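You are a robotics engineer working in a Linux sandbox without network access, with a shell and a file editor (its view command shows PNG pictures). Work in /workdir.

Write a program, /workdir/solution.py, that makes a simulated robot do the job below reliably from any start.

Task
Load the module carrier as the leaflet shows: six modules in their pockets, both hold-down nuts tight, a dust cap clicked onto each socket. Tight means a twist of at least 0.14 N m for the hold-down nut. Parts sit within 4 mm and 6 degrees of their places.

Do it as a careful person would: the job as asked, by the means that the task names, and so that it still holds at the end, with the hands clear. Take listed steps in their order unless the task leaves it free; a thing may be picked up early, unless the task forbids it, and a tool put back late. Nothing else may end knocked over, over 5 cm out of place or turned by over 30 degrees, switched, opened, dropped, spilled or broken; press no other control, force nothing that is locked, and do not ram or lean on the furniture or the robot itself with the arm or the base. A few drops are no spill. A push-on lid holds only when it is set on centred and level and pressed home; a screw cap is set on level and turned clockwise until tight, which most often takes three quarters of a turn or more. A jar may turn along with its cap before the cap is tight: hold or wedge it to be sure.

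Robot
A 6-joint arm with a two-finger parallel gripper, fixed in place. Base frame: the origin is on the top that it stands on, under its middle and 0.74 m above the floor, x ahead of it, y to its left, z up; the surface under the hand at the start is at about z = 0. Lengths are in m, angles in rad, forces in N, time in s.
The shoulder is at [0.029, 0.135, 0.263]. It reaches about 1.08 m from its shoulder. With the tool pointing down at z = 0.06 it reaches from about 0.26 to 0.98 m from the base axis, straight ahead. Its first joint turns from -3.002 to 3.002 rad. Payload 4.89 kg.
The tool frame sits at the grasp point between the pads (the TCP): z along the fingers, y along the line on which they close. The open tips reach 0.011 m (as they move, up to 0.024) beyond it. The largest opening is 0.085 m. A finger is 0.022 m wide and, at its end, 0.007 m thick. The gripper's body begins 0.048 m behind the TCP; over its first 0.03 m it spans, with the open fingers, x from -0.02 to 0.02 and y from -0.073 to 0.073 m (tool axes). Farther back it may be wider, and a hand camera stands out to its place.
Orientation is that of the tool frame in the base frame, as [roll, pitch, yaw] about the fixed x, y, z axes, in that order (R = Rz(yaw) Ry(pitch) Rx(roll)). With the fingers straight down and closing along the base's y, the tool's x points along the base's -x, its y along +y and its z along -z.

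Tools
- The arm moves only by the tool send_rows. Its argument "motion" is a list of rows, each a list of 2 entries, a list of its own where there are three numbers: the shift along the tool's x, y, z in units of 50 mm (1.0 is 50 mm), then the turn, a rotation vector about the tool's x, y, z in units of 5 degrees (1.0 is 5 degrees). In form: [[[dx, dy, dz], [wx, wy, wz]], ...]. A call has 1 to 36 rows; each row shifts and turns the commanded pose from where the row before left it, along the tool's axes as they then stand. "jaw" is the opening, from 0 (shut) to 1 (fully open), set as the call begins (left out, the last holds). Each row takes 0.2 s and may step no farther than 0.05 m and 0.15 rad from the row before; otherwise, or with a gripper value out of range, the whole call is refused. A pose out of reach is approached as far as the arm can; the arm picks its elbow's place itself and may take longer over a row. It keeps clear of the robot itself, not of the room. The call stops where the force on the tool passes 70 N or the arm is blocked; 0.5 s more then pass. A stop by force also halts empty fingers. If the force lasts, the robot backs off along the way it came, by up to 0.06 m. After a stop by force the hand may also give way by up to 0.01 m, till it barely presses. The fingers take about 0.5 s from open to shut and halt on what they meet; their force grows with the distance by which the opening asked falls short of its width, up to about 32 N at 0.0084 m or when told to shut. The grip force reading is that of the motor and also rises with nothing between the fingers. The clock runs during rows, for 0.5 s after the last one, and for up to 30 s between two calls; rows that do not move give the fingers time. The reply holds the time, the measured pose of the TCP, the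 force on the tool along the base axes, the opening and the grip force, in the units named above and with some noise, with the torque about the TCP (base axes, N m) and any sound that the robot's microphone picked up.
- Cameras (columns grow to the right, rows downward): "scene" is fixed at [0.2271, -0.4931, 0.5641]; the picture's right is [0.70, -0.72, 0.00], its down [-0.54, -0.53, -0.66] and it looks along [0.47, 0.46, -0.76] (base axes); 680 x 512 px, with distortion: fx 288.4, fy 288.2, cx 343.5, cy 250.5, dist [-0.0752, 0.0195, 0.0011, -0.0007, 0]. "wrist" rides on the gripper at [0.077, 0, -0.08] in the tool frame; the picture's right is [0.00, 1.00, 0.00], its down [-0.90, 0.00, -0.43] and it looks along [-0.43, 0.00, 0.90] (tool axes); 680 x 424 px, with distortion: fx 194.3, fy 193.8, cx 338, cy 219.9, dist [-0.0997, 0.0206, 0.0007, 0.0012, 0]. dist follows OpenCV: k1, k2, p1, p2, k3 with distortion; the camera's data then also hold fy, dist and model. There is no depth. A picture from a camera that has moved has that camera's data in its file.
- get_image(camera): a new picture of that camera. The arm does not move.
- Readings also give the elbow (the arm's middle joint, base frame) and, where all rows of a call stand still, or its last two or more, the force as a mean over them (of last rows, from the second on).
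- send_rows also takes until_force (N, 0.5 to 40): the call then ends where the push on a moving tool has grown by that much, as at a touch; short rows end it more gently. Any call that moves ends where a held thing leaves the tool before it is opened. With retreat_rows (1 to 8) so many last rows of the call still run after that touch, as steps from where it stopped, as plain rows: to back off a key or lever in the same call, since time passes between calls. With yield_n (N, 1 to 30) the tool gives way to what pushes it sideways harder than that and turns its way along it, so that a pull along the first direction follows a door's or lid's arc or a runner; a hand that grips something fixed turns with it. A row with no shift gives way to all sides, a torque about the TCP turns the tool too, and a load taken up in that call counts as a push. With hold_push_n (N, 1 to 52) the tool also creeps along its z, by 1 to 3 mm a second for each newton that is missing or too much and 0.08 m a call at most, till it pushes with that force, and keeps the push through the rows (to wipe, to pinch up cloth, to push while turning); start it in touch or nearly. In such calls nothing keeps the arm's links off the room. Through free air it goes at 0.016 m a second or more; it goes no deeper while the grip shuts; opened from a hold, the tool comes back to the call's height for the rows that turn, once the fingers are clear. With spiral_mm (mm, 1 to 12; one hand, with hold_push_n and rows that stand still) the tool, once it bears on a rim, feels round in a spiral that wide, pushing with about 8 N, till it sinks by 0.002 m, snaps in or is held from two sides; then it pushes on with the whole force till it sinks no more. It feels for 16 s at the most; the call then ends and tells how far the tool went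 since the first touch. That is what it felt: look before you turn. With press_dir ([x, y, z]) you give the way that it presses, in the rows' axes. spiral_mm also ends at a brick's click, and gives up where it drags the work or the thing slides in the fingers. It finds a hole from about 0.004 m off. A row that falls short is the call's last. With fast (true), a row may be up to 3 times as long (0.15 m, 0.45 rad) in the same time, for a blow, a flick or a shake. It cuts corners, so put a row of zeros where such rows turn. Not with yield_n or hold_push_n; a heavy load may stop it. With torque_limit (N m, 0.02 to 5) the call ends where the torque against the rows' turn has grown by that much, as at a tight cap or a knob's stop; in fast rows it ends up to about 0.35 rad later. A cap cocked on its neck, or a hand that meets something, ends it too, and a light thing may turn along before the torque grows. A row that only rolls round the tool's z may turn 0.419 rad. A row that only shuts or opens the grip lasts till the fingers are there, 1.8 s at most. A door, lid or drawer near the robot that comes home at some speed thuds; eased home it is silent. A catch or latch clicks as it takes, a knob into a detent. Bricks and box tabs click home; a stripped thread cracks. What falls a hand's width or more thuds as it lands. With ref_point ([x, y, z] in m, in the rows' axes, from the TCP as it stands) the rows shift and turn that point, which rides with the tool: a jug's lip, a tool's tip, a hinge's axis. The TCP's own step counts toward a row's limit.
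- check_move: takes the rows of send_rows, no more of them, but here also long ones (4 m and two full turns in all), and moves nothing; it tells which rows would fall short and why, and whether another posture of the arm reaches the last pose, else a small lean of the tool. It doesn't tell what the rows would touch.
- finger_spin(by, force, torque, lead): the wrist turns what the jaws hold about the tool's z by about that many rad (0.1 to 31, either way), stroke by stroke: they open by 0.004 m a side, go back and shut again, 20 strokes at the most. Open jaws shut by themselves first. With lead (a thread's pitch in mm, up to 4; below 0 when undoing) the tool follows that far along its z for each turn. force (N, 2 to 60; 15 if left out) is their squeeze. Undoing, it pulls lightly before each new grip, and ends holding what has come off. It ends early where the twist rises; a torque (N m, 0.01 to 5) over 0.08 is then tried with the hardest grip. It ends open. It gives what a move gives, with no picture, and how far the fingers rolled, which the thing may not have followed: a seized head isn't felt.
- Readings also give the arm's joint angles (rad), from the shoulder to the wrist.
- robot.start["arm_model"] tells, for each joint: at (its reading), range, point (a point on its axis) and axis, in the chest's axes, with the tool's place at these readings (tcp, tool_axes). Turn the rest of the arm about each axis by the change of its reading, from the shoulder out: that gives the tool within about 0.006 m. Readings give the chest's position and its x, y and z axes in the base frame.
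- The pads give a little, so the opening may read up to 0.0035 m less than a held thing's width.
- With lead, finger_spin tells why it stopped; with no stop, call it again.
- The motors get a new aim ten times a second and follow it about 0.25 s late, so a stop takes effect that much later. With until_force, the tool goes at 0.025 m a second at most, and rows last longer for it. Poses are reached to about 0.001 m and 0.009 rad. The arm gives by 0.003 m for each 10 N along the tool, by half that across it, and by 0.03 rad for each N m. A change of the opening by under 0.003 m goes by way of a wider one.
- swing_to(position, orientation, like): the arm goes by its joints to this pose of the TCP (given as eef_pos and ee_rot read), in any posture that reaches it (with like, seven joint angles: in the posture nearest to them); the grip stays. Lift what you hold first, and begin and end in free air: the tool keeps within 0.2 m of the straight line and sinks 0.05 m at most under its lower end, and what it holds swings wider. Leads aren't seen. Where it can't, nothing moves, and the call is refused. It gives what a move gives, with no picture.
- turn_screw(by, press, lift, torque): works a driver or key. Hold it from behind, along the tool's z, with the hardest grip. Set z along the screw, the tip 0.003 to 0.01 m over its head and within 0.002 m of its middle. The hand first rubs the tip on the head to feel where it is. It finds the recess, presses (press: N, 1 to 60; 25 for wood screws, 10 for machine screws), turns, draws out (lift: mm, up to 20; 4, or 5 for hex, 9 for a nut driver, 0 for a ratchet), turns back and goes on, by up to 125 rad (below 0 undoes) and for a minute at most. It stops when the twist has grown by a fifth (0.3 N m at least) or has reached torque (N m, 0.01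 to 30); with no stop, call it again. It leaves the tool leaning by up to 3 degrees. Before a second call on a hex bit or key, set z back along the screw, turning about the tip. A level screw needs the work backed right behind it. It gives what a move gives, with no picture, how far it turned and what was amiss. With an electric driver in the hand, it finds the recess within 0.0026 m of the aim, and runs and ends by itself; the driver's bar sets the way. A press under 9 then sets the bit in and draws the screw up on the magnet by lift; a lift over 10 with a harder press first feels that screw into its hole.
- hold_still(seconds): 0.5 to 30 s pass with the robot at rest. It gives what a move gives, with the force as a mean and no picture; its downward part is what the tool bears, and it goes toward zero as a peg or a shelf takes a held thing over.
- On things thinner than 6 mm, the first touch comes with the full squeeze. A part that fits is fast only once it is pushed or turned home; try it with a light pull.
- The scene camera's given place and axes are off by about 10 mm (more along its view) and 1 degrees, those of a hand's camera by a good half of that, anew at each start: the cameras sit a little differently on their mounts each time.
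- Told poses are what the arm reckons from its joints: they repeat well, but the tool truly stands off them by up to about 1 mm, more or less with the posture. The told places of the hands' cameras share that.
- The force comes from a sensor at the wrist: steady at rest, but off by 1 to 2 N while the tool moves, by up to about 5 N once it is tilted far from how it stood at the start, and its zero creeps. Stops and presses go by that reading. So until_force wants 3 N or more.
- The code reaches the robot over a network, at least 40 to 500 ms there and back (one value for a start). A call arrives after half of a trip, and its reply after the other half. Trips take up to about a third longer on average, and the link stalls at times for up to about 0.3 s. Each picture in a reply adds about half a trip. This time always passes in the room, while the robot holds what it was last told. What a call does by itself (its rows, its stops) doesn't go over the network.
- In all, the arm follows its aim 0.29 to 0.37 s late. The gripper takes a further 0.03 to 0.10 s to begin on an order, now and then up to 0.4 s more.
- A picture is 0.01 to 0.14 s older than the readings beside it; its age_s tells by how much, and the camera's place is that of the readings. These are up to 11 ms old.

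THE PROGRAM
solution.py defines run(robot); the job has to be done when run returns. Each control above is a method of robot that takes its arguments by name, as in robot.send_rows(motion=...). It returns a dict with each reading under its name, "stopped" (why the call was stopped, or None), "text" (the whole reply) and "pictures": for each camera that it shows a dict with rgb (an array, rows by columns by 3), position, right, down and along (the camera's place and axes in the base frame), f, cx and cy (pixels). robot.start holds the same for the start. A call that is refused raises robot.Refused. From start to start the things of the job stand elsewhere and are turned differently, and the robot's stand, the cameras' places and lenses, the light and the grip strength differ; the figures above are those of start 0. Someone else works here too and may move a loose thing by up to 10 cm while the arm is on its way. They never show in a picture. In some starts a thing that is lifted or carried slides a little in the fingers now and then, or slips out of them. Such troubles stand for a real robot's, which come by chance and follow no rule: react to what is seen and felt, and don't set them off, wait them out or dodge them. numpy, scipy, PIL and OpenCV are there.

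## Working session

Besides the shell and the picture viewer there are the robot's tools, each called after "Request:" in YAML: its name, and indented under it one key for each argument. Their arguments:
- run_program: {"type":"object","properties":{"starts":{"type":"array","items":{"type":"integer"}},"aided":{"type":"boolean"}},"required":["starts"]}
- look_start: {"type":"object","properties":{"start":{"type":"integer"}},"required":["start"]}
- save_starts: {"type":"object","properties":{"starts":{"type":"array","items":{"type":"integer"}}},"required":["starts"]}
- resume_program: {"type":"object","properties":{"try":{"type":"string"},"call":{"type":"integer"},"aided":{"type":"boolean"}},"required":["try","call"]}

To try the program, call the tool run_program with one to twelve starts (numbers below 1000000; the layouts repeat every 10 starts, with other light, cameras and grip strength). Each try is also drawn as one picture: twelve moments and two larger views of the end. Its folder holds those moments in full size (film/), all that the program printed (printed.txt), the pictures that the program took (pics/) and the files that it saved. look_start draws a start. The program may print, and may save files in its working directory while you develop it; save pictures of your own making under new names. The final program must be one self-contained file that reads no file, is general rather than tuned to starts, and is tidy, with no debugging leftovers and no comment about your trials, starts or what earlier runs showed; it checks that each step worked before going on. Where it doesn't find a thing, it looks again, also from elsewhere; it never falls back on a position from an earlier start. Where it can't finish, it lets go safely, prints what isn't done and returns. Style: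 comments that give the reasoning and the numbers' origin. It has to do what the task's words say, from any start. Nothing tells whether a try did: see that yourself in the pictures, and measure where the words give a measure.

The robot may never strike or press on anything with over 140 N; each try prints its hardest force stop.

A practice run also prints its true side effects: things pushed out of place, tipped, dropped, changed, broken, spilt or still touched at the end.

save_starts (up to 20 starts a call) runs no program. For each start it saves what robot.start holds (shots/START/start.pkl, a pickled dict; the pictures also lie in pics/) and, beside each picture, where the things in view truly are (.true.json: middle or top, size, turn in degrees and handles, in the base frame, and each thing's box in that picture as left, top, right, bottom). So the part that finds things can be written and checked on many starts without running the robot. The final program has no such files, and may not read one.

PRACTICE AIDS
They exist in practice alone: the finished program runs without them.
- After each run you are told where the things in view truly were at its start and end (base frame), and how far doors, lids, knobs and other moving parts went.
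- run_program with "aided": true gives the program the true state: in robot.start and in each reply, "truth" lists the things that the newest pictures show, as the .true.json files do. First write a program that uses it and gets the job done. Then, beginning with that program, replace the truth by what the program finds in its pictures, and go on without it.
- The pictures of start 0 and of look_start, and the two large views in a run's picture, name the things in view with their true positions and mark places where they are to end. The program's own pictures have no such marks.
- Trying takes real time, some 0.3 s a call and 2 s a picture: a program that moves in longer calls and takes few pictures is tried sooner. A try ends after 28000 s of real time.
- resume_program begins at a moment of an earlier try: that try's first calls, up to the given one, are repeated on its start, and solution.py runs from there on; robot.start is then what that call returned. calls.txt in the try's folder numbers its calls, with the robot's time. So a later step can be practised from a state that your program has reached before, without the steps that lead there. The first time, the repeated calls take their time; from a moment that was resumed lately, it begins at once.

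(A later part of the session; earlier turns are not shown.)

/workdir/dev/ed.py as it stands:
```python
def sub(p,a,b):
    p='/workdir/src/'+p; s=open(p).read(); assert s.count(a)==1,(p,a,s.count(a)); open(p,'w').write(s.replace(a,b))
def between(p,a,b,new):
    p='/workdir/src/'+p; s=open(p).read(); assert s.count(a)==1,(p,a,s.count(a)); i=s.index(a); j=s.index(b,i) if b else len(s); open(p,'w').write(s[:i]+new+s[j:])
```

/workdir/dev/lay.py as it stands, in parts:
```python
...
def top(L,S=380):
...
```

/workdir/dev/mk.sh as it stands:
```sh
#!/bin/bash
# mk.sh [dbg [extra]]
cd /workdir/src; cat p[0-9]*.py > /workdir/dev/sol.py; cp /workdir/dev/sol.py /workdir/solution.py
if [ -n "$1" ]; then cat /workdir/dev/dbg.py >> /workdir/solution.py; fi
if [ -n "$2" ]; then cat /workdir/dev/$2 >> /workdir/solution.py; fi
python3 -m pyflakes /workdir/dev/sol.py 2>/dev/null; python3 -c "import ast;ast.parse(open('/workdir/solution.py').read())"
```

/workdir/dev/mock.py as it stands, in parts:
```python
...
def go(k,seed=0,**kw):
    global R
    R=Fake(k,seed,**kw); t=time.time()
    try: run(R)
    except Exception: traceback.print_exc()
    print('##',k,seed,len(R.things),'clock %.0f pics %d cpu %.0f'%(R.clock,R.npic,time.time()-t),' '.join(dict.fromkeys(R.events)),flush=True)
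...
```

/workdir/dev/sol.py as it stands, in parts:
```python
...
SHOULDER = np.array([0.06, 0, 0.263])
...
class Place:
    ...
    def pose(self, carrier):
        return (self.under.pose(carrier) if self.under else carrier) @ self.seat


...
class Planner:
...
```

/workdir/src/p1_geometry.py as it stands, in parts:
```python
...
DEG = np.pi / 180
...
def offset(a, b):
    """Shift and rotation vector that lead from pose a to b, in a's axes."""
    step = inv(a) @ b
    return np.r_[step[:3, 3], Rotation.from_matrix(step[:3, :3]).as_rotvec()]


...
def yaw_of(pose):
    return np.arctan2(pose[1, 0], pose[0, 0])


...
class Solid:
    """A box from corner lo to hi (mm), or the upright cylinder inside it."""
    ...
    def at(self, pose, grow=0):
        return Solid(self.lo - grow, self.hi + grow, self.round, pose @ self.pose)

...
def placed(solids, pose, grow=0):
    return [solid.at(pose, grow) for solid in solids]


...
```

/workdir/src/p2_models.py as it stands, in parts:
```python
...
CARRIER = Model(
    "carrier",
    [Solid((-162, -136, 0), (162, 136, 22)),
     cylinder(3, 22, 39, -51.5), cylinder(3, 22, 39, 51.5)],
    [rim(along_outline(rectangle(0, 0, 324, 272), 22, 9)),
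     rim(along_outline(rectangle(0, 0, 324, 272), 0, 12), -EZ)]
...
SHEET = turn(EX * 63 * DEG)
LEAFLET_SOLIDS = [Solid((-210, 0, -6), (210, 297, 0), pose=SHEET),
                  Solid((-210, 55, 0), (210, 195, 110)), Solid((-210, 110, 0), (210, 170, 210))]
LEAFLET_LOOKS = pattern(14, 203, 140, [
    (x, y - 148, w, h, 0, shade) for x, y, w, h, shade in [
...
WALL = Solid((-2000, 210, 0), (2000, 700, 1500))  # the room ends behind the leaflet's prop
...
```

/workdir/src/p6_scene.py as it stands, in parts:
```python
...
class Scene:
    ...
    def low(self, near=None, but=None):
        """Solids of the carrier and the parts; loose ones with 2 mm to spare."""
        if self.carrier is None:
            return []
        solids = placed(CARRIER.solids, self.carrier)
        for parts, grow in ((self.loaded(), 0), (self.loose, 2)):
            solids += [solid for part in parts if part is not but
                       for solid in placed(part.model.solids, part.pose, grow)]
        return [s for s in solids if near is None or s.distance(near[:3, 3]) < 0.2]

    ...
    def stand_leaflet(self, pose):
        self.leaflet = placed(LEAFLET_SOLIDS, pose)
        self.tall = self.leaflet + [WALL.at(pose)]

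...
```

```bash
cd /workdir/dev; python3 - <<'E'
from ed import *
between('p2_models.py',"LEAFLET_SOLIDS = [","LEAFLET_LOOKS",'''LEAFLET_SOLIDS = [Solid((-210, 0, -6), (210, 60, 0), pose=SHEET),
                  Solid((-210, 60, -6), (210, 297, 0), pose=SHEET),
                  Solid((-210, 55, 0), (210, 195, 110)), Solid((-210, 110, 0), (210, 170, 210))]
''')
sub('p6_scene.py',"        self.tall = self.leaflet + [WALL.at(pose)]","""        # Its foot counts as a low thing: the fingers may have to feel for a part beside it.
        self.tall = self.leaflet[1:] + [WALL.at(pose)]""")
sub('p6_scene.py','''        solids = placed(CARRIER.solids, self.carrier)
''','''        solids = placed(CARRIER.solids, self.carrier) + placed(self.leaflet[:1], np.eye(4), 4)
''')
sub('p6_scene.py','''"""Solids of the carrier and the parts; loose ones with 2 mm to spare."""''','''"""Solids of the carrier, the leaflet's foot and the parts; loose ones with 2 mm to spare."""''')
E
../dev/mk.sh; (python3 mock.py 0.03 0.004 24 25 26 27 28 30 31 32 33 34 35 36 37 38 > /tmp/m1.txt 2>&1 &) ; python3 mock.py 0.03 0.002 13;  python3 mock.py 0.03 0.004 40 41 42 43 44 45 46 47 48 50 51 52 53| grep -v "ended early\|is loaded"; sleep 10; grep -v "ended early\|is loaded" /tmp/m1.txt
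```

```text
module 3: a move ended early (left)
module 5: a move ended early (left)
cap 1: a move ended early (left)
The carrier is loaded.
## 3 13 14 clock 888 pics 102 cpu 16 move module drop module put:m-8 put:m22 put:m8 park:m22 drop cap put:c-8
## 0 40 14 clock 844 pics 97 cpu 10 put:m-30 drop cap move cap
## 1 41 14 clock 830 pics 97 cpu 8 put:m-15 put:m22 drop nut move cap drop cap
## 2 42 14 clock 800 pics 89 cpu 8 put:m15 put:m30 put:c15
## 3 43 14 clock 893 pics 101 cpu 17 move module drop module put:m-8 move cap put:m22 park:m22 drop nut drop cap put:c-8
## 4 44 14 clock 810 pics 94 cpu 8 put:m8 put:m-8 put:m22 put:n15 put:c-8
## 5 45 14 clock 943 pics 118 cpu 14 drop module put:m8 put:m-15 put:m-22 drop nut put:n8 drop cap put:c8 put:c-8 put:c-15
## 6 46 14 clock 901 pics 112 cpu 36 put:m-8 park:m38 drag:m30 put:m-30 drop module put:n15 move cap put:c8
cap 6: no cap can be gripped
cap 6: no cap can be gripped
cap 6: no cap can be gripped
cap 6: no cap can be gripped
cap 6: no cap can be gripped
cap 6: no cap can be gripped
cap 6: no cap can be gripped
cap 6: no cap can be gripped
Stopped, as cap 6 was given up. Not done: cap 6.
## 7 47 14 clock 884 pics 97 cpu 99 put:m-8 put:m8 drop module park:m60 put:c-8 drop cap
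## 8 48 14 clock 838 pics 98 cpu 18 move module drop module put:m8 put:m22 move cap put:n8 drop cap
## 0 50 14 clock 839 pics 99 cpu 9 drop module move module put:m-8 move cap put:m-30 move nut drop cap
cap 6: no cap was found
cap 6: no cap was found
cap 6: no cap was found
cap 6: no cap was found
cap 6: no cap was found
cap 6: no cap was found
Stopped, as cap 6 was given up. Not done: cap 6.
## 1 51 14 clock 1948 pics 318 cpu 217 put:m-15 drop module put:m22 drop cap move cap put:c-8
cap 4: the cap slipped out of the fingers
## 2 52 14 clock 865 pics 101 cpu 8 move module drop module put:m8 put:m-8 put:m15 put:m30 drop cap HIT module 758 HIT module 759 put:c15
## 3 53 14 clock 952 pics 117 cpu 26 move cap drop module put:m-8 put:m22 put:m-15 drop nut put:n8 drop cap put:c-8 put:c-22
## 4 24 14 clock 827 pics 97 cpu 9 put:m8 put:m-8 put:m22 put:n15 drop cap put:c-8
## 5 25 14 clock 872 pics 107 cpu 12 move cap put:m8 put:m-15 put:m-22 put:c8 put:c-15 put:c-22
nut 1: the fingers missed the nut
## 6 26 14 clock 935 pics 116 cpu 40 drop module put:m-8 move cap park:m38 drag:m30 put:m-30 drop nut move nut put:n15 put:c8
## 7 27 14 clock 868 pics 94 cpu 14 move module put:m-8 put:m30 park:m60 put:c-8
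## 8 28 14 clock 864 pics 102 cpu 17 put:m22 drop nut put:n8 move cap drop cap put:c-8
## 0 30 14 clock 834 pics 96 cpu 7 put:m-30 move cap drop cap
## 1 31 14 clock 850 pics 102 cpu 9 move cap put:m-15 put:m22 drop cap
## 2 32 14 clock 813 pics 92 cpu 8 drop module put:m-8 put:m15 put:m30 put:c15
## 3 33 14 clock 904 pics 104 cpu 15 put:m22 park:m22 move module put:m-8 drop cap put:c-8 put:c-15
## 4 34 14 clock 919 pics 110 cpu 23 move nut move module put:m15 drop module put:m22 put:m-22 drop nut move cap drop cap put:c-8
## 5 35 14 clock 898 pics 109 cpu 14 move module put:m8 put:m-22 put:c8 put:c-8 drop cap put:c-15
cap 6: no cap was found
cap 6: no cap was found
cap 6: no cap was found
cap 6: no cap was found
cap 6: no cap was found
cap 6: no cap was found
cap 6: no cap was found
cap 6: no cap was found
Stopped, as cap 6 was given up. Not done: cap 6.
## 6 36 14 clock 2077 pics 377 cpu 70 put:m-8 move cap park:m38 drag:m30 put:m-30 put:n15 drop cap put:c8 put:c-22
## 7 37 14 clock 934 pics 105 cpu 20 put:m-8 put:m8 park:m60 put:c-8 drop cap
## 8 38 14 clock 847 pics 96 cpu 17 drop module put:m-8 put:m22 put:n8 move cap drop cap
```

```bash
cd /workdir/dev; cat > t26.py <<'E'
from mock import *
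import mock,sys
class Stop(BaseException): pass
ims=[]
_p=Planner.plan
def plan(self,place):
    try: return _p(self,place)
    except Trouble:
        R=mock.R
        for t in R.things:
            if t.pose[2,3]<.001: print(t.model.name,t.pose[:2,3],yaw_of(t.pose)/DEG, 'r',np.linalg.norm(t.pose[:2,3]-SHOULDER[:2]), 'rel leaflet',O(offset(R.L['leaflet'],t.pose)))
        L=dict(R.L,parts=[(t.model,t.pose) for t in R.things]); ims.append(top(L,400))
        raise Stop
Planner.plan=plan
for seed in map(int,sys.argv[1:]):
    try: go(seed%10,seed,pmove=.03,pdrop=.004)
    except Stop: pass
G(ims,3,'/workdir/pics/a.png')
E
python3 t26.py 47 51 36 | grep -v early
```

```text
cap [ 0.02 -0.26] 129.05464220967482 r 0.26558745759620034 rel leaflet [ -73.1  -546.55    0.     -0.     -0.   -144.95]
cap [0.69 0.08] -45.81649935385414 r 0.6363427138609573 rel leaflet [30.22 36.77  0.    0.    0.   -0.82]
cap [0.82 0.07] 50.32573977118951 r 0.7595969496689138 rel leaflet [   5.78   32.77    0.     -0.     -0.   -172.67]
```

View /workdir/pics/a.png

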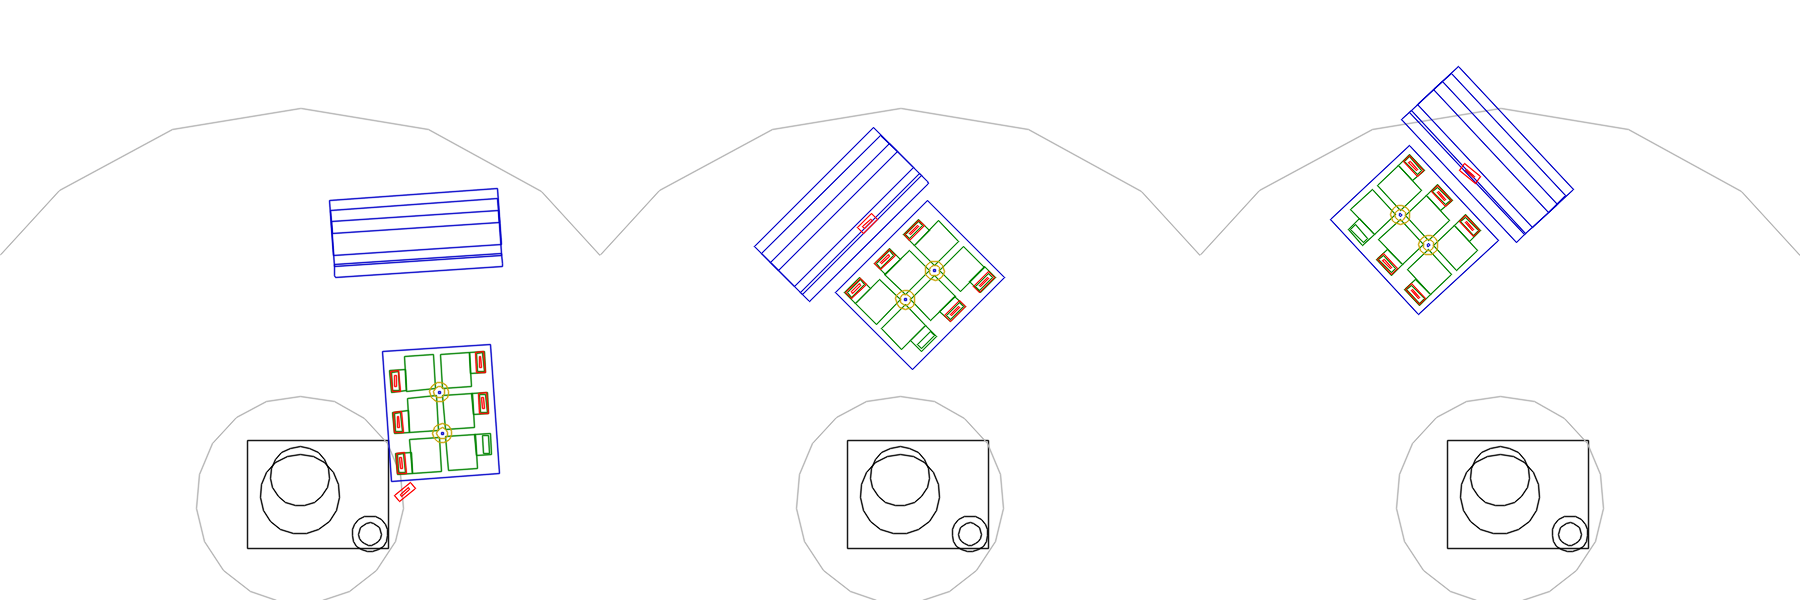

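```bash
cd /workdir; dev/mk.sh dbg; tail -3 solution.py
```

```text
    try: _run(SPY)
    except Exception: log(traceback.format_exc()); print(traceback.format_exc()[-600:])
    log('end')
```

Request:
run_program:
  starts: [40,41,42,43,44,45,46,47,48,49]

```text
start 40: the program ran to its end; ended at 965 s after 294 calls; force stops 0; side effects: none; picture: runs/012_start40/film.png
truly, at the start (base frame, m): module carrier middle [0.553, -0.035, 0.02], turned -45.0 degrees; tested control module middle [0.354, -0.177, 0.015], turned 138.0 degrees; tested control module middle [0.248, 0.114, 0.015], turned 141.0 degrees; tested control module middle [0.442, 0.191, 0.015], turned -55.0 degrees; tested control module middle [0.417, 0.359, 0.015], turned 41.0 degrees; tested control module middle [0.726, -0.211, 0.015], turned 138.0 degrees; tested control module middle [0.976, -0.17, 0.015], turned -2.0 degrees; dust cap middle [0.878, -0.235, 0.011], turned -91.0 degrees; dust cap middle [0.777, -0.292, 0.011], turned -152.0 degrees; dust cap middle [0.911, -0.307, 0.011], turned -70.0 degrees; dust cap middle [0.444, -0.241, 0.011], turned 77.0 degrees; dust cap middle [0.865, -0.391, 0.011], turned 5.0 degrees; dust cap middle [0.487, -0.36, 0.011], turned -56.0 degrees; hold-down nut middle [0.593, -0.301, 0.011], turned -146.0 degrees; hold-down nut middle [0.713, -0.349, 0.011], turned 70.0 degrees; leaflet middle [0.728, 0.16, 0.133], turned -45.0 degrees
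truly, at the end (base frame, m): module carrier middle [0.551, -0.035, 0.02], turned -45.0 degrees; tested control module middle [0.578, -0.153, 0.021], turned 136.0 degrees; tested control module middle [0.433, -0.008, 0.021], turned 136.0 degrees; tested control module middle [0.523, 0.084, 0.021], turned -45.0 degrees; tested control module middle [0.506, -0.081, 0.021], turned 136.0 degrees; tested control module middle [0.597, 0.011, 0.021], turned -44.0 degrees; tested control module middle [0.67, -0.061, 0.021], turned -45.0 degrees; dust cap middle [0.69, -0.018, 0.039], turned -45.0 degrees; dust cap middle [0.616, 0.053, 0.039], turned -44.0 degrees; dust cap middle [0.413, -0.05, 0.039], turned 135.0 degrees; dust cap middle [0.543, 0.126, 0.039], turned -45.0 degrees; dust cap middle [0.486, -0.124, 0.039], turned -45.0 degrees; dust cap middle [0.559, -0.196, 0.039], turned 136.0 degrees; hold-down nut middle [0.514, 0.002, 0.034], turned 173.0 degrees; hold-down nut middle [0.587, -0.071, 0.034], turned -31.0 degrees; leaflet middle [0.728, 0.16, 0.133], turned -45.0 degrees
cap 6: a move ended early (stopped in row 17: the held thing left the tool; the commanded pose is now the measured one)
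The carrier is loaded.

start 41: the program ran to its end; ended at 861 s after 288 calls; force stops 0; side effects: none; picture: runs/012_start41/film.png
truly, at the start (base frame, m): module carrier middle [0.537, -0.05, 0.02], turned -45.0 degrees; tested control module middle [0.246, -0.02, 0.015], turned -52.0 degrees; tested control module middle [0.178, 0.233, 0.015], turned -81.0 degrees; tested control module middle [0.303, 0.139, 0.015], turned 96.0 degrees; tested control module middle [0.427, 0.272, 0.015], turned 88.0 degrees; tested control module middle [0.697, -0.255, 0.015], turned -141.0 degrees; tested control module middle [0.877, -0.215, 0.015], turned -166.0 degrees; dust cap middle [0.784, -0.155, 0.011], turned -116.0 degrees; dust cap middle [0.594, -0.314, 0.011], turned 54.0 degrees; dust cap middle [0.759, -0.431, 0.011], turned -117.0 degrees; dust cap middle [0.884, -0.373, 0.011], turned -116.0 degrees; dust cap middle [0.433, -0.246, 0.011], turned -59.0 degrees; dust cap middle [0.702, -0.41, 0.011], turned -143.0 degrees; hold-down nut middle [0.695, -0.512, 0.011], turned 120.0 degrees; hold-down nut middle [0.611, -0.473, 0.011], turned 14.0 degrees
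truly, at the end (base frame, m): module carrier middle [0.535, -0.049, 0.02], turned -45.0 degrees; tested control module middle [0.49, -0.095, 0.021], turned 135.0 degrees; tested control module middle [0.563, -0.167, 0.021], turned 135.0 degrees; tested control module middle [0.418, -0.021, 0.021], turned 135.0 degrees; tested control module middle [0.508, 0.068, 0.021], turned -45.0 degrees; tested control module middle [0.581, -0.004, 0.021], turned -45.0 degrees; tested control module middle [0.653, -0.077, 0.021], turned -45.0 degrees; dust cap middle [0.601, 0.038, 0.039], turned -45.0 degrees; dust cap middle [0.673, -0.034, 0.039], turned 135.0 degrees; dust cap middle [0.471, -0.137, 0.039], turned 135.0 degrees; dust cap middle [0.398, -0.064, 0.039], turned 135.0 degrees; dust cap middle [0.528, 0.111, 0.039], turned 135.0 degrees; dust cap middle [0.544, -0.209, 0.039], turned 135.0 degrees; hold-down nut middle [0.572, -0.085, 0.034], turned 31.0 degrees; hold-down nut middle [0.499, -0.012, 0.034], turned -153.0 degrees; leaflet middle [0.754, 0.134, 0.133], turned -45.0 degrees
module 1: the fingers missed the module
The carrier is loaded.

start 42: the program ran to its end; ended at 890 s after 289 calls; force stops 0; side effects: none; picture: runs/012_start42/film.png
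truly, at the start (base frame, m): module carrier middle [0.513, -0.11, 0.02], turned -48.0 degrees; tested control module middle [0.225, -0.009, 0.015], turned 131.0 degrees; tested control module middle [0.173, 0.175, 0.015], turned -142.0 degrees; tested control module middle [0.375, 0.098, 0.015], turned 47.0 degrees; tested control module middle [0.345, 0.324, 0.015], turned 99.0 degrees; tested control module middle [0.713, -0.255, 0.015], turned -27.0 degrees; tested control module middle [0.921, -0.229, 0.015], turned 116.0 degrees; dust cap middle [0.534, -0.386, 0.011], turned 17.0 degrees; dust cap middle [0.554, -0.54, 0.011], turned -58.0 degrees; dust cap middle [0.685, -0.42, 0.011], turned 77.0 degrees; dust cap middle [0.834, -0.36, 0.011], turned -134.0 degrees; dust cap middle [0.941, -0.41, 0.011], turned -52.0 degrees; dust cap middle [0.647, -0.35, 0.011], turned 90.0 degrees; hold-down nut middle [0.429, -0.377, 0.011], turned -109.0 degrees; hold-down nut middle [0.756, -0.565, 0.011], turned -50.0 degrees; leaflet middle [0.75, 0.07, 0.133], turned -42.0 degrees
truly, at the end (base frame, m): module carrier middle [0.51, -0.113, 0.02], turned -48.0 degrees; tested control module middle [0.394, -0.079, 0.021], turned 132.0 degrees; tested control module middle [0.463, -0.155, 0.021], turned 132.0 degrees; tested control module middle [0.488, 0.006, 0.021], turned -48.0 degrees; tested control module middle [0.534, -0.232, 0.021], turned 132.0 degrees; tested control module middle [0.557, -0.069, 0.021], turned -48.0 degrees; tested control module middle [0.627, -0.146, 0.021], turned -47.0 degrees; dust cap middle [0.579, -0.028, 0.039], turned 131.0 degrees; dust cap middle [0.442, -0.196, 0.039], turned 132.0 degrees; dust cap middle [0.512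, -0.274, 0.039], turned 132.0 degrees; dust cap middle [0.648, -0.105, 0.039], turned -48.0 degrees; dust cap middle [0.372, -0.12, 0.039], turned 132.0 degrees; dust cap middle [0.51, 0.048, 0.039], turned -47.0 degrees; hold-down nut middle [0.475, -0.075, 0.034], turned 180.0 degrees; hold-down nut middle [0.544, -0.151, 0.034], turned 56.0 degrees; leaflet middle [0.75, 0.07, 0.133], turned -42.0 degrees
The carrier is loaded.

start 43: the program ran to its end; ended at 968 s after 317 calls; force stops 0; side effects: none; picture: runs/012_start43/film.png
truly, at the start (base frame, m): module carrier middle [0.349, -0.295, 0.02], turned -88.0 degrees; tested control module middle [0.224, -0.065, 0.015], turned -85.0 degrees; tested control module middle [0.193, 0.083, 0.015], turned -59.0 degrees; tested control module middle [0.382, -0.038, 0.015], turned -92.0 degrees; tested control module middle [0.571, 0.0, 0.015], turned -5.0 degrees; tested control module middle [0.388, -0.542, 0.015], turned 167.0 degrees; tested control module middle [0.524, -0.727, 0.015], turned 59.0 degrees; dust cap middle [0.141, -0.319, 0.011], turned -108.0 degrees; dust cap middle [0.115, -0.684, 0.011], turned -95.0 degrees; dust cap middle [0.15, -0.758, 0.011], turned 114.0 degrees; dust cap middle [0.238, -0.546, 0.011], turned -125.0 degrees; dust cap middle [0.295, -0.73, 0.011], turned -5.0 degrees; dust cap middle [0.167, -0.523, 0.011], turned 172.0 degrees; hold-down nut middle [0.249, -0.624, 0.011], turned -80.0 degrees; hold-down nut middle [0.072, -0.536, 0.011], turned -108.0 degrees; leaflet middle [0.623, -0.302, 0.133], turned -88.0 degrees
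truly, at the end (base frame, m): module carrier middle [0.348, -0.293, 0.02], turned -88.0 degrees; tested control module middle [0.284, -0.295, 0.021], turned 92.0 degrees; tested control module middle [0.28, -0.192, 0.021], turned 92.0 degrees; tested control module middle [0.409, -0.188, 0.021], turned -88.0 degrees; tested control module middle [0.288, -0.398, 0.021], turned 92.0 degrees; tested control module middle [0.412, -0.291, 0.021], turned -88.0 degrees; tested control module middle [0.415, -0.393, 0.021], turned -88.0 degrees; dust cap middle [0.453, -0.17, 0.039], turned 92.0 degrees; dust cap middle [0.241, -0.312, 0.039], turned -89.0 degrees; dust cap middle [0.237, -0.209, 0.039], turned -89.0 degrees; dust cap middle [0.455, -0.273, 0.039], turned 92.0 degrees; dust cap middle [0.245, -0.415, 0.039], turned 91.0 degrees; dust cap middle [0.458, -0.376, 0.039], turned -89.0 degrees; hold-down nut middle [0.346, -0.242, 0.034], turned 78.0 degrees; hold-down nut middle [0.35, -0.345, 0.034], turned 108.0 degrees; leaflet middle [0.623, -0.302, 0.133], turned -88.0 degrees
cap 4: the fingers missed the cap
The carrier is loaded.

start 44: the program ran to its end; ended at 865 s after 297 calls; force stops 0; side effects: none; picture: runs/012_start44/film.png
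truly, at the start (base frame, m): module carrier middle [0.47, 0.027, 0.02], turned -48.0 degrees; tested control module middle [0.237, 0.133, 0.015], turned -55.0 degrees; tested control module middle [0.086, 0.176, 0.015], turned -48.0 degrees; tested control module middle [0.422, 0.342, 0.015], turned -160.0 degrees; tested control module middle [0.118, 0.329, 0.015], turned 38.0 degrees; tested control module middle [0.705, -0.124, 0.015], turned -78.0 degrees; tested control module middle [0.919, -0.216, 0.015], turned 1.0 degrees; dust cap middle [0.727, -0.374, 0.011], turned 91.0 degrees; dust cap middle [0.689, -0.286, 0.011], turned -14.0 degrees; dust cap middle [0.569, -0.365, 0.011], turned 143.0 degrees; dust cap middle [0.305, -0.24, 0.011], turned -146.0 degrees; dust cap middle [0.378, -0.259, 0.011], turned 47.0 degrees; dust cap middle [0.327, -0.349, 0.011], turned 31.0 degrees; hold-down nut middle [0.411, -0.368, 0.011], turned 39.0 degrees; hold-down nut middle [0.263, -0.122, 0.011], turned 92.0 degrees; leaflet middle [0.698, 0.189, 0.133], turned -46.0 degrees
truly, at the end (base frame, m): module carrier middle [0.466, 0.028, 0.02], turned -48.0 degrees; tested control module middle [0.488, -0.091, 0.021], turned 132.0 degrees; tested control module middle [0.35, 0.06, 0.021], turned 132.0 degrees; tested control module middle [0.419, -0.015, 0.021], turned 132.0 degrees; tested control module middle [0.514, 0.071, 0.021], turned -48.0 degrees; tested control module middle [0.445, 0.148, 0.021], turned -48.0 degrees; tested control module middle [0.582, -0.006, 0.021], turned -48.0 degrees; dust cap middle [0.328, 0.019, 0.039], turned -48.0 degrees; dust cap middle [0.604, 0.035, 0.039], turned -49.0 degrees; dust cap middle [0.466, -0.132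, 0.039], turned 132.0 degrees; dust cap middle [0.536, 0.112, 0.039], turned -48.0 degrees; dust cap middle [0.468, 0.189, 0.039], turned -49.0 degrees; dust cap middle [0.397, -0.057, 0.039], turned -48.0 degrees; hold-down nut middle [0.432, 0.066, 0.034], turned 23.0 degrees; hold-down nut middle [0.501, -0.01, 0.034], turned 107.0 degrees; leaflet middle [0.698, 0.189, 0.133], turned -46.0 degrees
module 6: the fingers missed the module
The carrier is loaded.

start 45: the program ran to its end; ended at 837 s after 281 calls; force stops 0; side effects: none; picture: runs/012_start45/film.png
truly, at the start (base frame, m): module carrier middle [0.332, -0.418, 0.02], turned -84.0 degrees; tested control module middle [0.27, -0.17, 0.015], turned 96.0 degrees; tested control module middle [0.263, -0.035, 0.015], turned -104.0 degrees; tested control module middle [0.422, -0.148, 0.015], turned 59.0 degrees; tested control module middle [0.458, 0.025, 0.015], turned 13.0 degrees; tested control module middle [0.427, -0.686, 0.015], turned -96.0 degrees; tested control module middle [0.506, -0.853, 0.015], turned -159.0 degrees; dust cap middle [0.045, -0.451, 0.011], turned 50.0 degrees; dust cap middle [0.58, -0.676, 0.011], turned -13.0 degrees; dust cap middle [0.109, -0.666, 0.011], turned 93.0 degrees; dust cap middle [0.214, -0.643, 0.011], turned 112.0 degrees; dust cap middle [0.032, -0.738, 0.011], turned -55.0 degrees; dust cap middle [0.284, -0.897, 0.011], turned 60.0 degrees; hold-down nut middle [0.308, -0.767, 0.011], turned -164.0 degrees; hold-down nut middle [0.196, -0.888, 0.011], turned -65.0 degrees
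truly, at the end (base frame, m): module carrier middle [0.331, -0.415, 0.02], turned -84.0 degrees; tested control module middle [0.268, -0.422, 0.021], turned 96.0 degrees; tested control module middle [0.277, -0.524, 0.021], turned 96.0 degrees; tested control module middle [0.384, -0.307, 0.021], turned -84.0 degrees; tested control module middle [0.404, -0.512, 0.021], turned -84.0 degrees; tested control module middle [0.394, -0.409, 0.021], turned -84.0 degrees; tested control module middle [0.257, -0.319, 0.021], turned 96.0 degrees; dust cap middle [0.235, -0.544, 0.039], turned -84.0 degrees; dust cap middle [0.215, -0.34, 0.039], turned 96.0 degrees; dust cap middle [0.436, -0.388, 0.039], turned 97.0 degrees; dust cap middle [0.426, -0.287, 0.039], turned 96.0 degrees; dust cap middle [0.446, -0.492, 0.039], turned -85.0 degrees; dust cap middle [0.226, -0.442, 0.039], turned -84.0 degrees; hold-down nut middle [0.326, -0.364, 0.034], turned -7.0 degrees; hold-down nut middle [0.337, -0.466, 0.034], turned 36.0 degrees; leaflet middle [0.634, -0.415, 0.133], turned -90.0 degrees
The carrier is loaded.

start 46: the program ran to its end; ended at 2462 s after 771 calls; force stops 0; side effects: none; picture: runs/012_start46/film.png
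truly, at the start (base frame, m): module carrier middle [0.675, 0.214, 0.02], turned -137.0 degrees; tested control module middle [0.574, 0.502, 0.015], turned -33.0 degrees; tested control module middle [0.834, 0.677, 0.015], turned -75.0 degrees; tested control module middle [0.889, 0.378, 0.015], turned -160.0 degrees; tested control module middle [0.975, 0.524, 0.015], turned 149.0 degrees; tested control module middle [0.53, 0.014, 0.015], turned -131.0 degrees; tested control module middle [0.442, -0.185, 0.015], turned 44.0 degrees; dust cap middle [0.455, 0.352, 0.011], turned -60.0 degrees; dust cap middle [0.387, 0.183, 0.011], turned 65.0 degrees; dust cap middle [0.334, 0.275, 0.011], turned -74.0 degrees; dust cap middle [0.288, 0.123, 0.011], turned -144.0 degrees; dust cap middle [0.443, 0.082, 0.011], turned 120.0 degrees; dust cap middle [0.325, 0.072, 0.011], turned 82.0 degrees; hold-down nut middle [0.406, 0.035, 0.011], turned 41.0 degrees; hold-down nut middle [0.276, -0.078, 0.011], turned -28.0 degrees
truly, at the end (base frame, m): module carrier middle [0.685, 0.224, 0.02], turned -135.0 degrees; tested control module middle [0.804, 0.253, 0.021], turned -135.0 degrees; tested control module middle [0.714, 0.342, 0.021], turned 45.0 degrees; tested control module middle [0.565, 0.195, 0.021], turned 45.0 degrees; tested control module middle [0.641, 0.269, 0.021], turned 45.0 degrees; tested control module middle [0.731, 0.179, 0.021], turned -135.0 degrees; tested control module middle [0.655, 0.1, 0.035], turned -128.0 degrees; dust cap middle [0.846, 0.233, 0.039], turned -135.0 degrees; dust cap middle [0.774, 0.16, 0.039], turned 45.0 degrees; dust cap middle [0.522, 0.215, 0.039], turned 44.0 degrees; dust cap middle [0.672, 0.362,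 0.039], turned -136.0 degrees; dust cap middle [0.701, 0.09, 0.051], turned 52.0 degrees; dust cap middle [0.599, 0.288, 0.039], turned -134.0 degrees; hold-down nut middle [0.721, 0.26, 0.034], turned 63.0 degrees; hold-down nut middle [0.649, 0.187, 0.034], turned -128.0 degrees
module 3: module 3 does not show in its place
module 3: no module was found
module 3: no module was found
module 3: no module was found
module 3: no module was found
module 3: no module was found
module 3: no module was found
module 3: no module was found
Stopped, as module 3 was given up. Not done: module 3, cap 3.

start 47: the program ran to its end; ended at 334 s after 152 calls; force stops 0; side effects: none; picture: runs/012_start47/film.png
truly, at the start (base frame, m): module carrier middle [0.218, -0.353, 0.02], turned 3.0 degrees; tested control module middle [0.192, -0.077, 0.015], turned 73.0 degrees; tested control module middle [0.262, 0.105, 0.015], turned -17.0 degrees; tested control module middle [0.348, -0.113, 0.015], turned 25.0 degrees; tested control module middle [0.445, 0.126, 0.015], turned -76.0 degrees; tested control module middle [0.389, -0.578, 0.015], turned -81.0 degrees; tested control module middle [0.371, -0.688, 0.015], turned -90.0 degrees; dust cap middle [0.126, -0.557, 0.011], turned -71.0 degrees; dust cap middle [0.41, -0.805, 0.011], turned -31.0 degrees; dust cap middle [0.05, -0.645, 0.011], turned 147.0 degrees; dust cap middle [0.249, -0.848, 0.011], turned -33.0 degrees; dust cap middle [0.153, -0.762, 0.011], turned 17.0 degrees; dust cap middle [0.269, -0.734, 0.011], turned -160.0 degrees; hold-down nut middle [0.184, -0.692, 0.011], turned -116.0 degrees; hold-down nut middle [0.209, -0.564, 0.011], turned -81.0 degrees; leaflet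 middle [0.58, -0.311, 0.133], turned -89.0 degrees
truly, at the end (base frame, m): module carrier middle [0.218, -0.353, 0.02], turned 3.0 degrees; tested control module middle [0.192, -0.077, 0.015], turned 73.0 degrees; tested control module middle [0.324, -0.41, 0.021], turned -176.0 degrees; tested control module middle [0.11, -0.294, 0.021], turned 4.0 degrees; tested control module middle [0.476, -0.042, 0.015], turned -95.0 degrees; tested control module middle [0.213, -0.289, 0.021], turned 4.0 degrees; tested control module middle [0.316, -0.283, 0.021], turned 3.0 degrees; dust cap middle [0.126, -0.557, 0.011], turned -71.0 degrees; dust cap middle [0.41, -0.805, 0.011], turned -31.0 degrees; dust cap middle [0.05, -0.645, 0.011], turned 147.0 degrees; dust cap middle [0.249, -0.848, 0.011], turned -33.0 degrees; dust cap middle [0.153, -0.762, 0.011], turned 17.0 degrees; dust cap middle [0.269, -0.734, 0.011], turned -160.0 degrees; hold-down nut middle [0.184, -0.692, 0.011], turned -116.0 degrees; hold-down nut middle [0.209, -0.564, 0.011], turned -81.0 degrees; leaflet middle [0.58, -0.311, 0.133], turned -89.0 degrees
module 1: the fingers missed the module
module 4: a move ended early (stopped in row 7: the held thing left the tool; the commanded pose is now the measured one)
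module 5: a move ended early (stopped in row 15: the held thing left the tool; the commanded pose is now the measured one)
module 5: no clear pose to look from
module 5: no clear pose to look from
module 5: no clear pose to look from
module 5: no clear pose to look from
module 5: no clear pose to look from
module 5: no clear pose to look from
module 5: no clear pose to look from
Stopped, as module 5 was given up. Not done: module 5, module 6, nut 1, nut 2, cap 1, cap 2, cap 3, cap 4, cap 5, cap 6.

start 48: the program ran to its end; ended at 649 s after 638 calls; force stops 0; side effects: none; picture: runs/012_start48/film.png
truly, at the start (base frame, m): module carrier middle [0.402, -0.225, 0.02], turned 46.0 degrees; tested control module middle [0.247, -0.04, 0.015], turned -178.0 degrees; tested control module middle [0.409, 0.319, 0.015], turned -138.0 degrees; tested control module middle [0.35, 0.187, 0.015], turned 96.0 degrees; tested control module middle [0.509, 0.039, 0.015], turned 144.0 degrees; tested control module middle [0.827, -0.202, 0.015], turned -62.0 degrees; tested control module middle [0.97, -0.309, 0.015], turned 42.0 degrees; dust cap middle [0.69, -0.432, 0.011], turned -5.0 degrees; dust cap middle [0.757, -0.293, 0.011], turned 42.0 degrees; dust cap middle [0.654, -0.288, 0.011], turned -18.0 degrees; dust cap middle [0.562, -0.359, 0.011], turned -160.0 degrees; dust cap middle [0.635, -0.105, 0.011], turned 67.0 degrees; dust cap middle [0.631, -0.395, 0.011], turned -108.0 degrees; hold-down nut middle [0.864, -0.398, 0.011], turned 53.0 degrees; hold-down nut middle [0.792, -0.592, 0.011], turned 32.0 degrees; leaflet middle [0.695, 0.12, 0.133], turned -44.0 degrees
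truly, at the end (base frame, m): module carrier middle [0.402, -0.225, 0.02], turned 46.0 degrees; tested control module middle [0.382, -0.346, 0.034], turned -133.0 degrees; tested control module middle [0.448, -0.27, 0.021], turned -134.0 degrees; tested control module middle [0.428, -0.107, 0.021], turned 46.0 degrees; tested control module middle [0.285, -0.255, 0.021], turned 46.0 degrees; tested control module middle [0.357, -0.181, 0.021], turned 46.0 degrees; tested control module middle [0.519, -0.196, 0.021], turned -134.0 degrees; dust cap middle [0.69, -0.432, 0.011], turned -5.0 degrees; dust cap middle [0.757, -0.293, 0.011], turned 42.0 degrees; dust cap middle [0.654, -0.288, 0.011], turned -18.0 degrees; dust cap middle [0.562, -0.359, 0.011], turned -160.0 degrees; dust cap middle [0.635, -0.105, 0.011], turned 67.0 degrees; dust cap middle [0.631, -0.395, 0.011], turned -108.0 degrees; hold-down nut middle [0.864, -0.398, 0.011], turned 53.0 degrees; hold-down nut middle [0.792, -0.592, 0.011], turned 32.0 degrees
module 6: a move ended early (stopped in row 8: the held thing left the tool; the commanded pose is now the measured one)
module 6: no module can be gripped
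module 6: no module can be gripped
module 6: no module can be gripped
module 6: no module can be gripped
module 6: no module can be gripped
module 6: no module can be gripped
module 6: no module can be gripped
Stopped, as module 6 was given up. Not done: module 6, nut 1, nut 2, cap 1, cap 2, cap 3, cap 4, cap 5, cap 6.

start 49: the program ran to its end; ended at 893 s after 322 calls; force stops 0; side effects: none; picture: runs/012_start49/film.png
truly, at the start (base frame, m): module carrier middle [0.307, -0.341, 0.02], turned -87.0 degrees; tested control module middle [0.208, -0.08, 0.015], turned -114.0 degrees; tested control module middle [0.197, 0.068, 0.015], turned 65.0 degrees; tested control module middle [0.39, -0.109, 0.015], turned -94.0 degrees; tested control module middle [0.459, 0.054, 0.015], turned 124.0 degrees; tested control module middle [0.291, -0.693, 0.015], turned -2.0 degrees; tested control module middle [0.534, -0.664, 0.015], turned 149.0 degrees; dust cap middle [0.408, -0.559, 0.011], turned 93.0 degrees; dust cap middle [0.028, -0.656, 0.011], turned 97.0 degrees; dust cap middle [0.308, -0.892, 0.011], turned -57.0 degrees; dust cap middle [0.059, -0.782, 0.011], turned 82.0 degrees; dust cap middle [0.148, -0.686, 0.011], turned -95.0 degrees; dust cap middle [0.185, -0.802, 0.011], turned -93.0 degrees; hold-down nut middle [0.097, -0.455, 0.011], turned 141.0 degrees; hold-down nut middle [0.197, -0.572, 0.011], turned 114.0 degrees
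truly, at the end (base frame, m): module carrier middle [0.306, -0.338, 0.02], turned -87.0 degrees; tested control module middle [0.242, -0.341, 0.021], turned 93.0 degrees; tested control module middle [0.237, -0.238, 0.021], turned 92.0 degrees; tested control module middle [0.364, -0.232, 0.021], turned -88.0 degrees; tested control module middle [0.246, -0.443, 0.021], turned 92.0 degrees; tested control module middle [0.369, -0.334, 0.021], turned -87.0 degrees; tested control module middle [0.374, -0.438, 0.021], turned -87.0 degrees; dust cap middle [0.407, -0.214, 0.039], turned -88.0 degrees; dust cap middle [0.203, -0.461, 0.039], turned 92.0 degrees; dust cap middle [0.194, -0.256, 0.039], turned -88.0 degrees; dust cap middle [0.199, -0.359, 0.039], turned 92.0 degrees; dust cap middle [0.412, -0.316, 0.039], turned 92.0 degrees; dust cap middle [0.417, -0.42, 0.039], turned -88.0 degrees; hold-down nut middle [0.303, -0.286, 0.034], turned -61.0 degrees; hold-down nut middle [0.308, -0.389, 0.034], turned -150.0 degrees; leaflet middle [0.569, -0.286, 0.133], turned -89.0 degrees
The carrier is loaded.
```

```bash
cd /workdir; grep -n "module 3\|cap 3\|review\|!!" runs/012_start46/log.txt | cut -c1-170 | head -30; echo; awk '/======== module 2/{f=1} f{print} /======== module 3/{exit}' runs/012_start46/log.txt | cut -c1-190
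```

```text
51: 70  170 p27 seated module 3 True [-0.1  0.  -0.6 -0.1 -0.  -0.4] 0.82  
52: 70  170 p27 step ======== module 3 fastened False [2.4s]
109:144  329 p47 seated module 3 True [-0.4  0.2  0.1 -0.  -0.  -0.4] 0.92  
113:144  329 p47 review  
194:237  796 p74 seated module 3 True [ 1.7  1.4 -0.4 -0.   0.   0.1] 0.96  
197:239  798 p75 seated module 3 True [-0.1 -0.1 -0.1 -0.  -0.   0.1] 0.98  
202:245  806 p76 seated module 3 True [-0.3  0.2  1.1 -0.   0.  -0.1] 0.99  
203:245  806 p76 seated cap 3 True [ 0.1  0.2  0.   0.  -0.  -0.1] 0.96  
204:245  806 p76 step ======== cap 3 fastened True [1.6s]
261:300  898 p92 seated module 3 False [-1.5  0.4  0.  -0.   0.   3.3] 0.28  
269:300  898 p92 seated cap 3 False [-1.1  7.3 -0.  -0.   0.  16.1] 0.63  
273:300  898 p92 review  
275:301  898 p93 seated module 3 False [-1.4  3.1 -0.2 -0.   0.  -0.5] 0.28  
277:303  904 p94 seated module 3 False [ 2.  -1.9  0.6  0.  -0.  -3.8] 0.30  
278:303  904 p94 !! step module 3 does not show in its place
314:371 1150 p127 !! plan no module was found
360:456 1453 p169 !! plan no module was found
393:518 1643 p199 !! plan no module was found
427:581 1850 p230 !! plan no module was found
462:646 2050 p262 !! plan no module was found
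480:679 2146 p278 !! travel no clear way to the next pose
495:705 2255 p291 !! plan no module was found
530:771 2462 p323 !! plan no module was found

 54  139 p22 step ======== module 2 fastened False [2.2s]
 54  139 p22 plan put module (0.4427 -0.1838 0.0000 y44.6 t0.0) w16 lean0 h-0   
 56  145 p23 notice ccccccmmmmnn 
 56  145 p23 plan put module (0.4420 -0.1851 0.0000 y44.3 t0.0) w16 lean0 h-0   
 61  155 p24 take held-nominal [0.2 0.  0.8 0.  0.  0.1] 0.75 op 0.0159 
 63  161 p25 check_hold ['0.75', '0.77'] held-nominal [0.2 0.  0.8 0.  0.  0.1]  
 63  161 p25 track_carrier (0.6754 0.2140 0.0003 y-136.9 t0.2) 0.94 
 65  163 p26 check_hold ['0.67', '0.77'] held-nominal [0.2 0.  0.8 0.  0.  0.1]  
 65  163 p26 track_carrier (0.6753 0.2139 0.0003 y-136.9 t0.2) 0.95 
 67  167 p26    stop stopped in row 6: the force on the tool changed by as much a  [-0.6, 0.3, 1.0]
 67  167 p26 lower short -0.5 xy [-0.4 -0.5 -0.5  0.1  0.1  0. ] 
 70  170 p27 track_carrier (0.6757 0.2141 0.0003 y-136.9 t0.2) 0.93 
 70  170 p27 seated module 3 True [-0.1  0.  -0.6 -0.1 -0.  -0.4] 0.82  
 70  170 p27 step ======== module 3 fastened False [2.4s]
```

```bash
cd /workdir; awk '/======== module 3/{f=1} f{print}' runs/012_start47/log.txt | cut -c1-190 | head -60; echo ------; awk '/======== module 5/{f=1} f{print}' runs/012_start48/log.txt | cut -c1-190 | head -24
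```

```text
103  220 p28 step ======== module 3 fastened False [1.8s]
103  220 p28 plan put module (0.4446 0.1246 0.0000 y-75.5 t0.0) w46 lean0 h90   
105  225 p29 notice ccccccmmmnn [1.6s]
105  225 p29 plan put module (0.4446 0.1262 0.0000 y-76.2 t0.0) w46 lean0 h90   
110  235 p30    stop stopped in row 7: the held thing left the tool; the commande  [-0.1, 0.0, 0.4]
110  235 p30    miss [ 0.3 -0.6 -0.1  0.1 -0.1 -0.1] goal (0.4827 0.1524 0.1052 y-166.2 t179.9) [0.04, 0.43, 0.11, -0.0, 1.57, -0.2] rows 5 clock: 235.4 | eef_pos: [0.4825, 0.1518, 0.1053] |
110  235 p30 !! take a move ended early (stopped in row 7: the held thing left the tool; the commanded pose is now the measured one)
114  240 p31 notice ccccccmmmnn [3.2s]
114  240 p31 find_dropped  [3.2s]
114  240 p31 recover  [3.2s]
114  240 p31 plan put module (0.2632 0.1045 0.0000 y-17.5 t0.0) w46 lean8 h90   
116  246 p32 notice ccccccmmmnn [3.3s]
116  246 p32 plan put module (0.2619 0.1060 0.0000 y-17.0 t0.0) w46 lean8 h90   
121  258 p33 take held-nominal [ 0.1 -0.2 -0.7  0.  -0.2  0.1] 0.89 op 0.0460 
123  264 p34 check_hold ['0.89', '0.84'] held-nominal [ 0.1 -0.2 -0.7  0.  -0.2  0.1]  
123  264 p34 track_carrier (0.2170 -0.3524 0.0001 y3.4 t0.1) 0.99 
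125  266 p35 check_hold ['0.99', '0.98'] held-nominal [ 0.1 -0.2 -0.7  0.  -0.2  0.1]  
125  266 p35 track_carrier (0.2172 -0.3526 0.0003 y3.4 t0.2) 1.00 
127  270 p35    stop stopped in row 6: the force on the tool changed by as much a  [-1.3, 1.3, 0.8]
127  270 p35 lower short -0.7 xy [-0.4  0.2 -0.7 -0.1  0.  -0.1] 
130  273 p36 track_carrier (0.2172 -0.3523 0.0001 y3.5 t0.1) 1.00 
130  273 p36 seated module 4 True [ 0.5  0.1 -0.  -0.1  0.  -0.1] 0.97  
130  273 p36 step ======== module 4 fastened False [3.8s]
130  273 p36 plan put module (0.4526 0.1285 0.0000 y-75.7 t0.0) w46 lean0 h90   
132  287 p37 notice ccccccmmnn 
132  287 p37 plan put module (0.4530 0.1289 0.0000 y-75.8 t0.0) w46 lean0 h90   
137  297 p38 take held-nominal [-0.1  0.5  0.1 -0.2 -0.  -0. ] 0.79 op 0.0460 
138  315 p38    stop stopped in row 15: the held thing left the tool; the command  [0.1, -0.2, -0.2]
138  315 p38    miss [278.6 265.3 -71.1  -0.3   0.  -60.1] goal (0.2396 -0.4579 0.1052 y93.5 t179.8) [-1.47, 0.47, 0.11, -0.0, 1.57, 0.04] rows 26 clock: 315.1 | eef_pos: [0.4874, -0.1633, 0
138  315 p38 !! travel a move ended early (stopped in row 15: the held thing left the tool; the commanded pose is now the measured one)
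140  318 p38 !! find_dropped no clear pose to look from
142  320 p38 !! find_dropped no clear pose to look from
144  323 p38 !! find_dropped no clear pose to look from
146  325 p38 !! find_dropped no clear pose to look from
148  328 p38 !! find_dropped no clear pose to look from
150  331 p38 !! find_dropped no clear pose to look from
152  334 p38 !! find_dropped no clear pose to look from
152  334 p38 withdraw  
152  334 p38 end
------
110  292 p39 step ======== module 5 fastened False [8.3s]
110  292 p39 plan put module (0.2482 -0.0404 0.0000 y179.9 t0.0) w46 lean22 h90   
112  296 p40 notice ccccccmnn 
112  296 p40 plan put module (0.2471 -0.0400 0.0000 y-178.8 t0.0) w46 lean22 h90   
117  306 p41 take held-nominal [-0.1 -2.7 -8.9  0.2  0.2  0.2] 0.96 op 0.0461 
120  310 p42 check_hold ['0.38', '0.92'] held-nominal [ -0.2  17.9 -30.5  28.2  -0.1   0.1]  
120  310 p42 track_carrier (0.4019 -0.2249 0.0004 y45.8 t0.2) 1.00 
122  314 p43 check_hold ['0.39', '0.90'] held-nominal [ -0.3  37.9 -38.3  48.9  -0.    0.2]  
122  314 p43 track_carrier (0.4018 -0.2252 0.0010 y45.9 t0.3) 0.97 
123  317 p43    stop stopped in row 8: the held thing left the tool; the commande  [3.4, 3.4, -2.5]
123  317 p43    miss [ 7.7 -0.1 -2.8  0.  -0.  -0.1] goal (0.4355 -0.3799 0.0731 y135.5 t109.1) [-0.96, 0.53, 0.07, 1.23, 1.75, -0.06] rows 7 clock: 316.7 | eef_pos: [0.4355, -0.38, 0.0813] 
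123  317 p43 !! put a move ended early (stopped in row 8: the held thing left the tool; the commanded pose is now the measured one)
127  323 p44 track_carrier (0.4024 -0.2248 0.0005 y45.8 t0.3) 0.87 
127  323 p44 seated module 6 False [-2.   2.9 -0.3  0.  -0.   3. ] 0.38  
129  326 p45 notice cccccccmnn FALLEN (0.3827 -0.3489 0.0197 y-133.3 t10.7) [3.1s]
129  326 p45 find_dropped  [3.1s]
129  326 p45 recover  [3.4s]
198  326 p45 !! plan no module can be gripped
202  373 p46 notice ccccccmnn FALLEN (0.3821 -0.3487 0.0197 y-133.3 t10.3) [3.7s]
202  373 p46 recover  [3.7s]
272  373 p46 !! plan no module can be gripped
276  418 p47 notice ccccccmnn FALLEN (0.3824 -0.3487 0.0195 y-133.2 t10.1) [4.1s]
276  418 p47 recover  [4.2s]
345  418 p47 !! plan no module can be gripped
```

```bash
cd /workdir; sed -n '204,262p' runs/012_start46/log.txt | grep -v "check_hold\|seated module" | cut -c1-170; sed -n '110,125p' runs/012_start48/calls.txt | cut -c1-330
```

```text
245  806 p76 step ======== cap 3 fastened True [1.6s]
245  806 p76 plan put cap (0.3345 0.2751 0.0000 y106.4 t0.0) w52 lean0 h-90   
247  810 p77 notice ccc 
247  810 p77 plan put cap (0.3350 0.2746 0.0000 y106.6 t0.0) w52 lean0 h-90   
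252  819 p78 take held-nominal [-0.   0.8 -0.7  0.3 -0.1 -0.2] 0.97 op 0.0516 
254  824 p79 track_carrier (0.6796 0.2181 0.0006 y-137.2 t0.2) 0.95 
256  826 p80 track_carrier (0.6796 0.2178 0.0006 y-137.2 t0.2) 0.99 
258  829 p80    stop stopped in row 4: the force on the tool changed by as much a  [-0.9, -0.8, 0.0]
258  829 p80 lower short 5.9 xy [-0.6 -0.1  5.9 -0.1  0.2  0. ] 
259  831 p80     send_rows eef_pos: [0.5209, 0.2162, 0.0498] | ft_force: [-0.5, 0.0, 1.9] | mean force: [2.64, 1.22, 5.72] | wrist_torque: [0.03, -0.09, -0.02] | opening:
260  833 p80    stop stopped in row 2: the force on the tool changed by as much a  [-0.8, -0.3, 1.8]
263  836 p81 track_carrier (0.6858 0.2233 0.0007 y-134.8 t0.2) 0.94 
263  836 p81 seated cap 4 True [-0.2  0.   0.  -0.   0.  -0.9] 0.96  
263  836 p81 step ======== cap 4 fastened True 
263  836 p81 plan put cap (0.3261 0.0718 0.0000 y81.6 t0.0) w52 lean8 h-90   
265  842 p82 notice cc 
265  842 p82 plan put cap (0.3267 0.0712 0.0000 y80.6 t0.0) w52 lean8 h-90   
270  851 p83 take held-nominal [-0.   1.5  0.1  0.1 -0.1  0.1] 0.99 op 0.0516 
272  856 p84 track_carrier (0.6858 0.2236 0.0007 y-134.7 t0.3) 0.94 
274  858 p85 track_carrier (0.6856 0.2235 0.0007 y-134.8 t0.2) 0.96 
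276  861 p85    stop stopped in row 4: the force on the tool changed by as much a snap [-1.0, -0.5, 1.6]
276  861 p85 lower short -0.2 xy [-0.3 -0.3 -0.2  0.2  0.1  0. ] 
277  863 p85    stop stopped in row 3: the force on the tool changed by as much a  [-0.9, -0.8, 1.9]
280  866 p86 track_carrier (0.6859 0.2236 0.0004 y-134.7 t0.2) 0.92 
280  866 p86 seated cap 5 True [-0.1  0.3  0.   0.   0.  -0.3] 0.95  
280  866 p86 step ======== cap 5 fastened True 
280  866 p86 plan put cap (0.2882 0.1224 0.0000 y-143.9 t0.0) w22 lean8 h-180   
282  871 p87 notice c 
282  871 p87 plan put cap (0.2887 0.1224 0.0000 y-143.8 t0.0) w22 lean8 h-180   
287  879 p88 take held-nominal [ 0.3 -0.2  0.6 -0.2  0.2 -0.1] 0.94 op 0.0216 
289  883 p89 track_carrier (0.6859 0.2235 0.0003 y-134.7 t0.2) 0.99 
291  885 p90 track_carrier (0.6858 0.2235 0.0004 y-134.7 t0.3) 0.95 
293  888 p90    stop stopped in row 4: the force on the tool changed by as much a  [-2.0, 0.0, 0.0]
293  888 p90 lower short 5.7 xy [-0.2 -0.1  5.7 -0.1 -0.1  0.1] 
294  890 p90     send_rows eef_pos: [0.674, 0.3647, 0.0544] | ft_force: [-2.0, -0.8, 1.9] | mean force: [-4.31, -1.98, 6.49] | wrist_torque: [-0.09, -0.27, 0.07] | openin
295  892 p90    stop stopped in row 3: the force on the tool changed by as much a  [-1.8, 0.0, 1.1]
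298  895 p91 track_carrier (0.6859 0.2236 0.0004 y-134.7 t0.3) 0.99 
298  895 p91 seated cap 6 True [-0.3  0.5  0.  -0.   0.  -0.1] 0.76  
298  895 p91 step ======== cap 6 fastened True [1.5s]
300  898 p92 track_carrier (0.6860 0.2235 0.0003 y-134.7 t0.2) 0.92 
110 291.9 s get_image
111 295.7 s send_rows
112 295.9 s get_image
113 299.0 s send_rows
114 301.7 s send_rows
115 303.7 s send_rows
116 304.1 s get_image
117 306.5 s send_rows
118 306.8 s check_move
119 310.4 s send_rows
120 310.6 s get_image
121 313.6 s send_rows
122 313.8 s get_image
123 316.7 s send_rows
124 318.2 s send_rows
125 319.9 s send_rows
```

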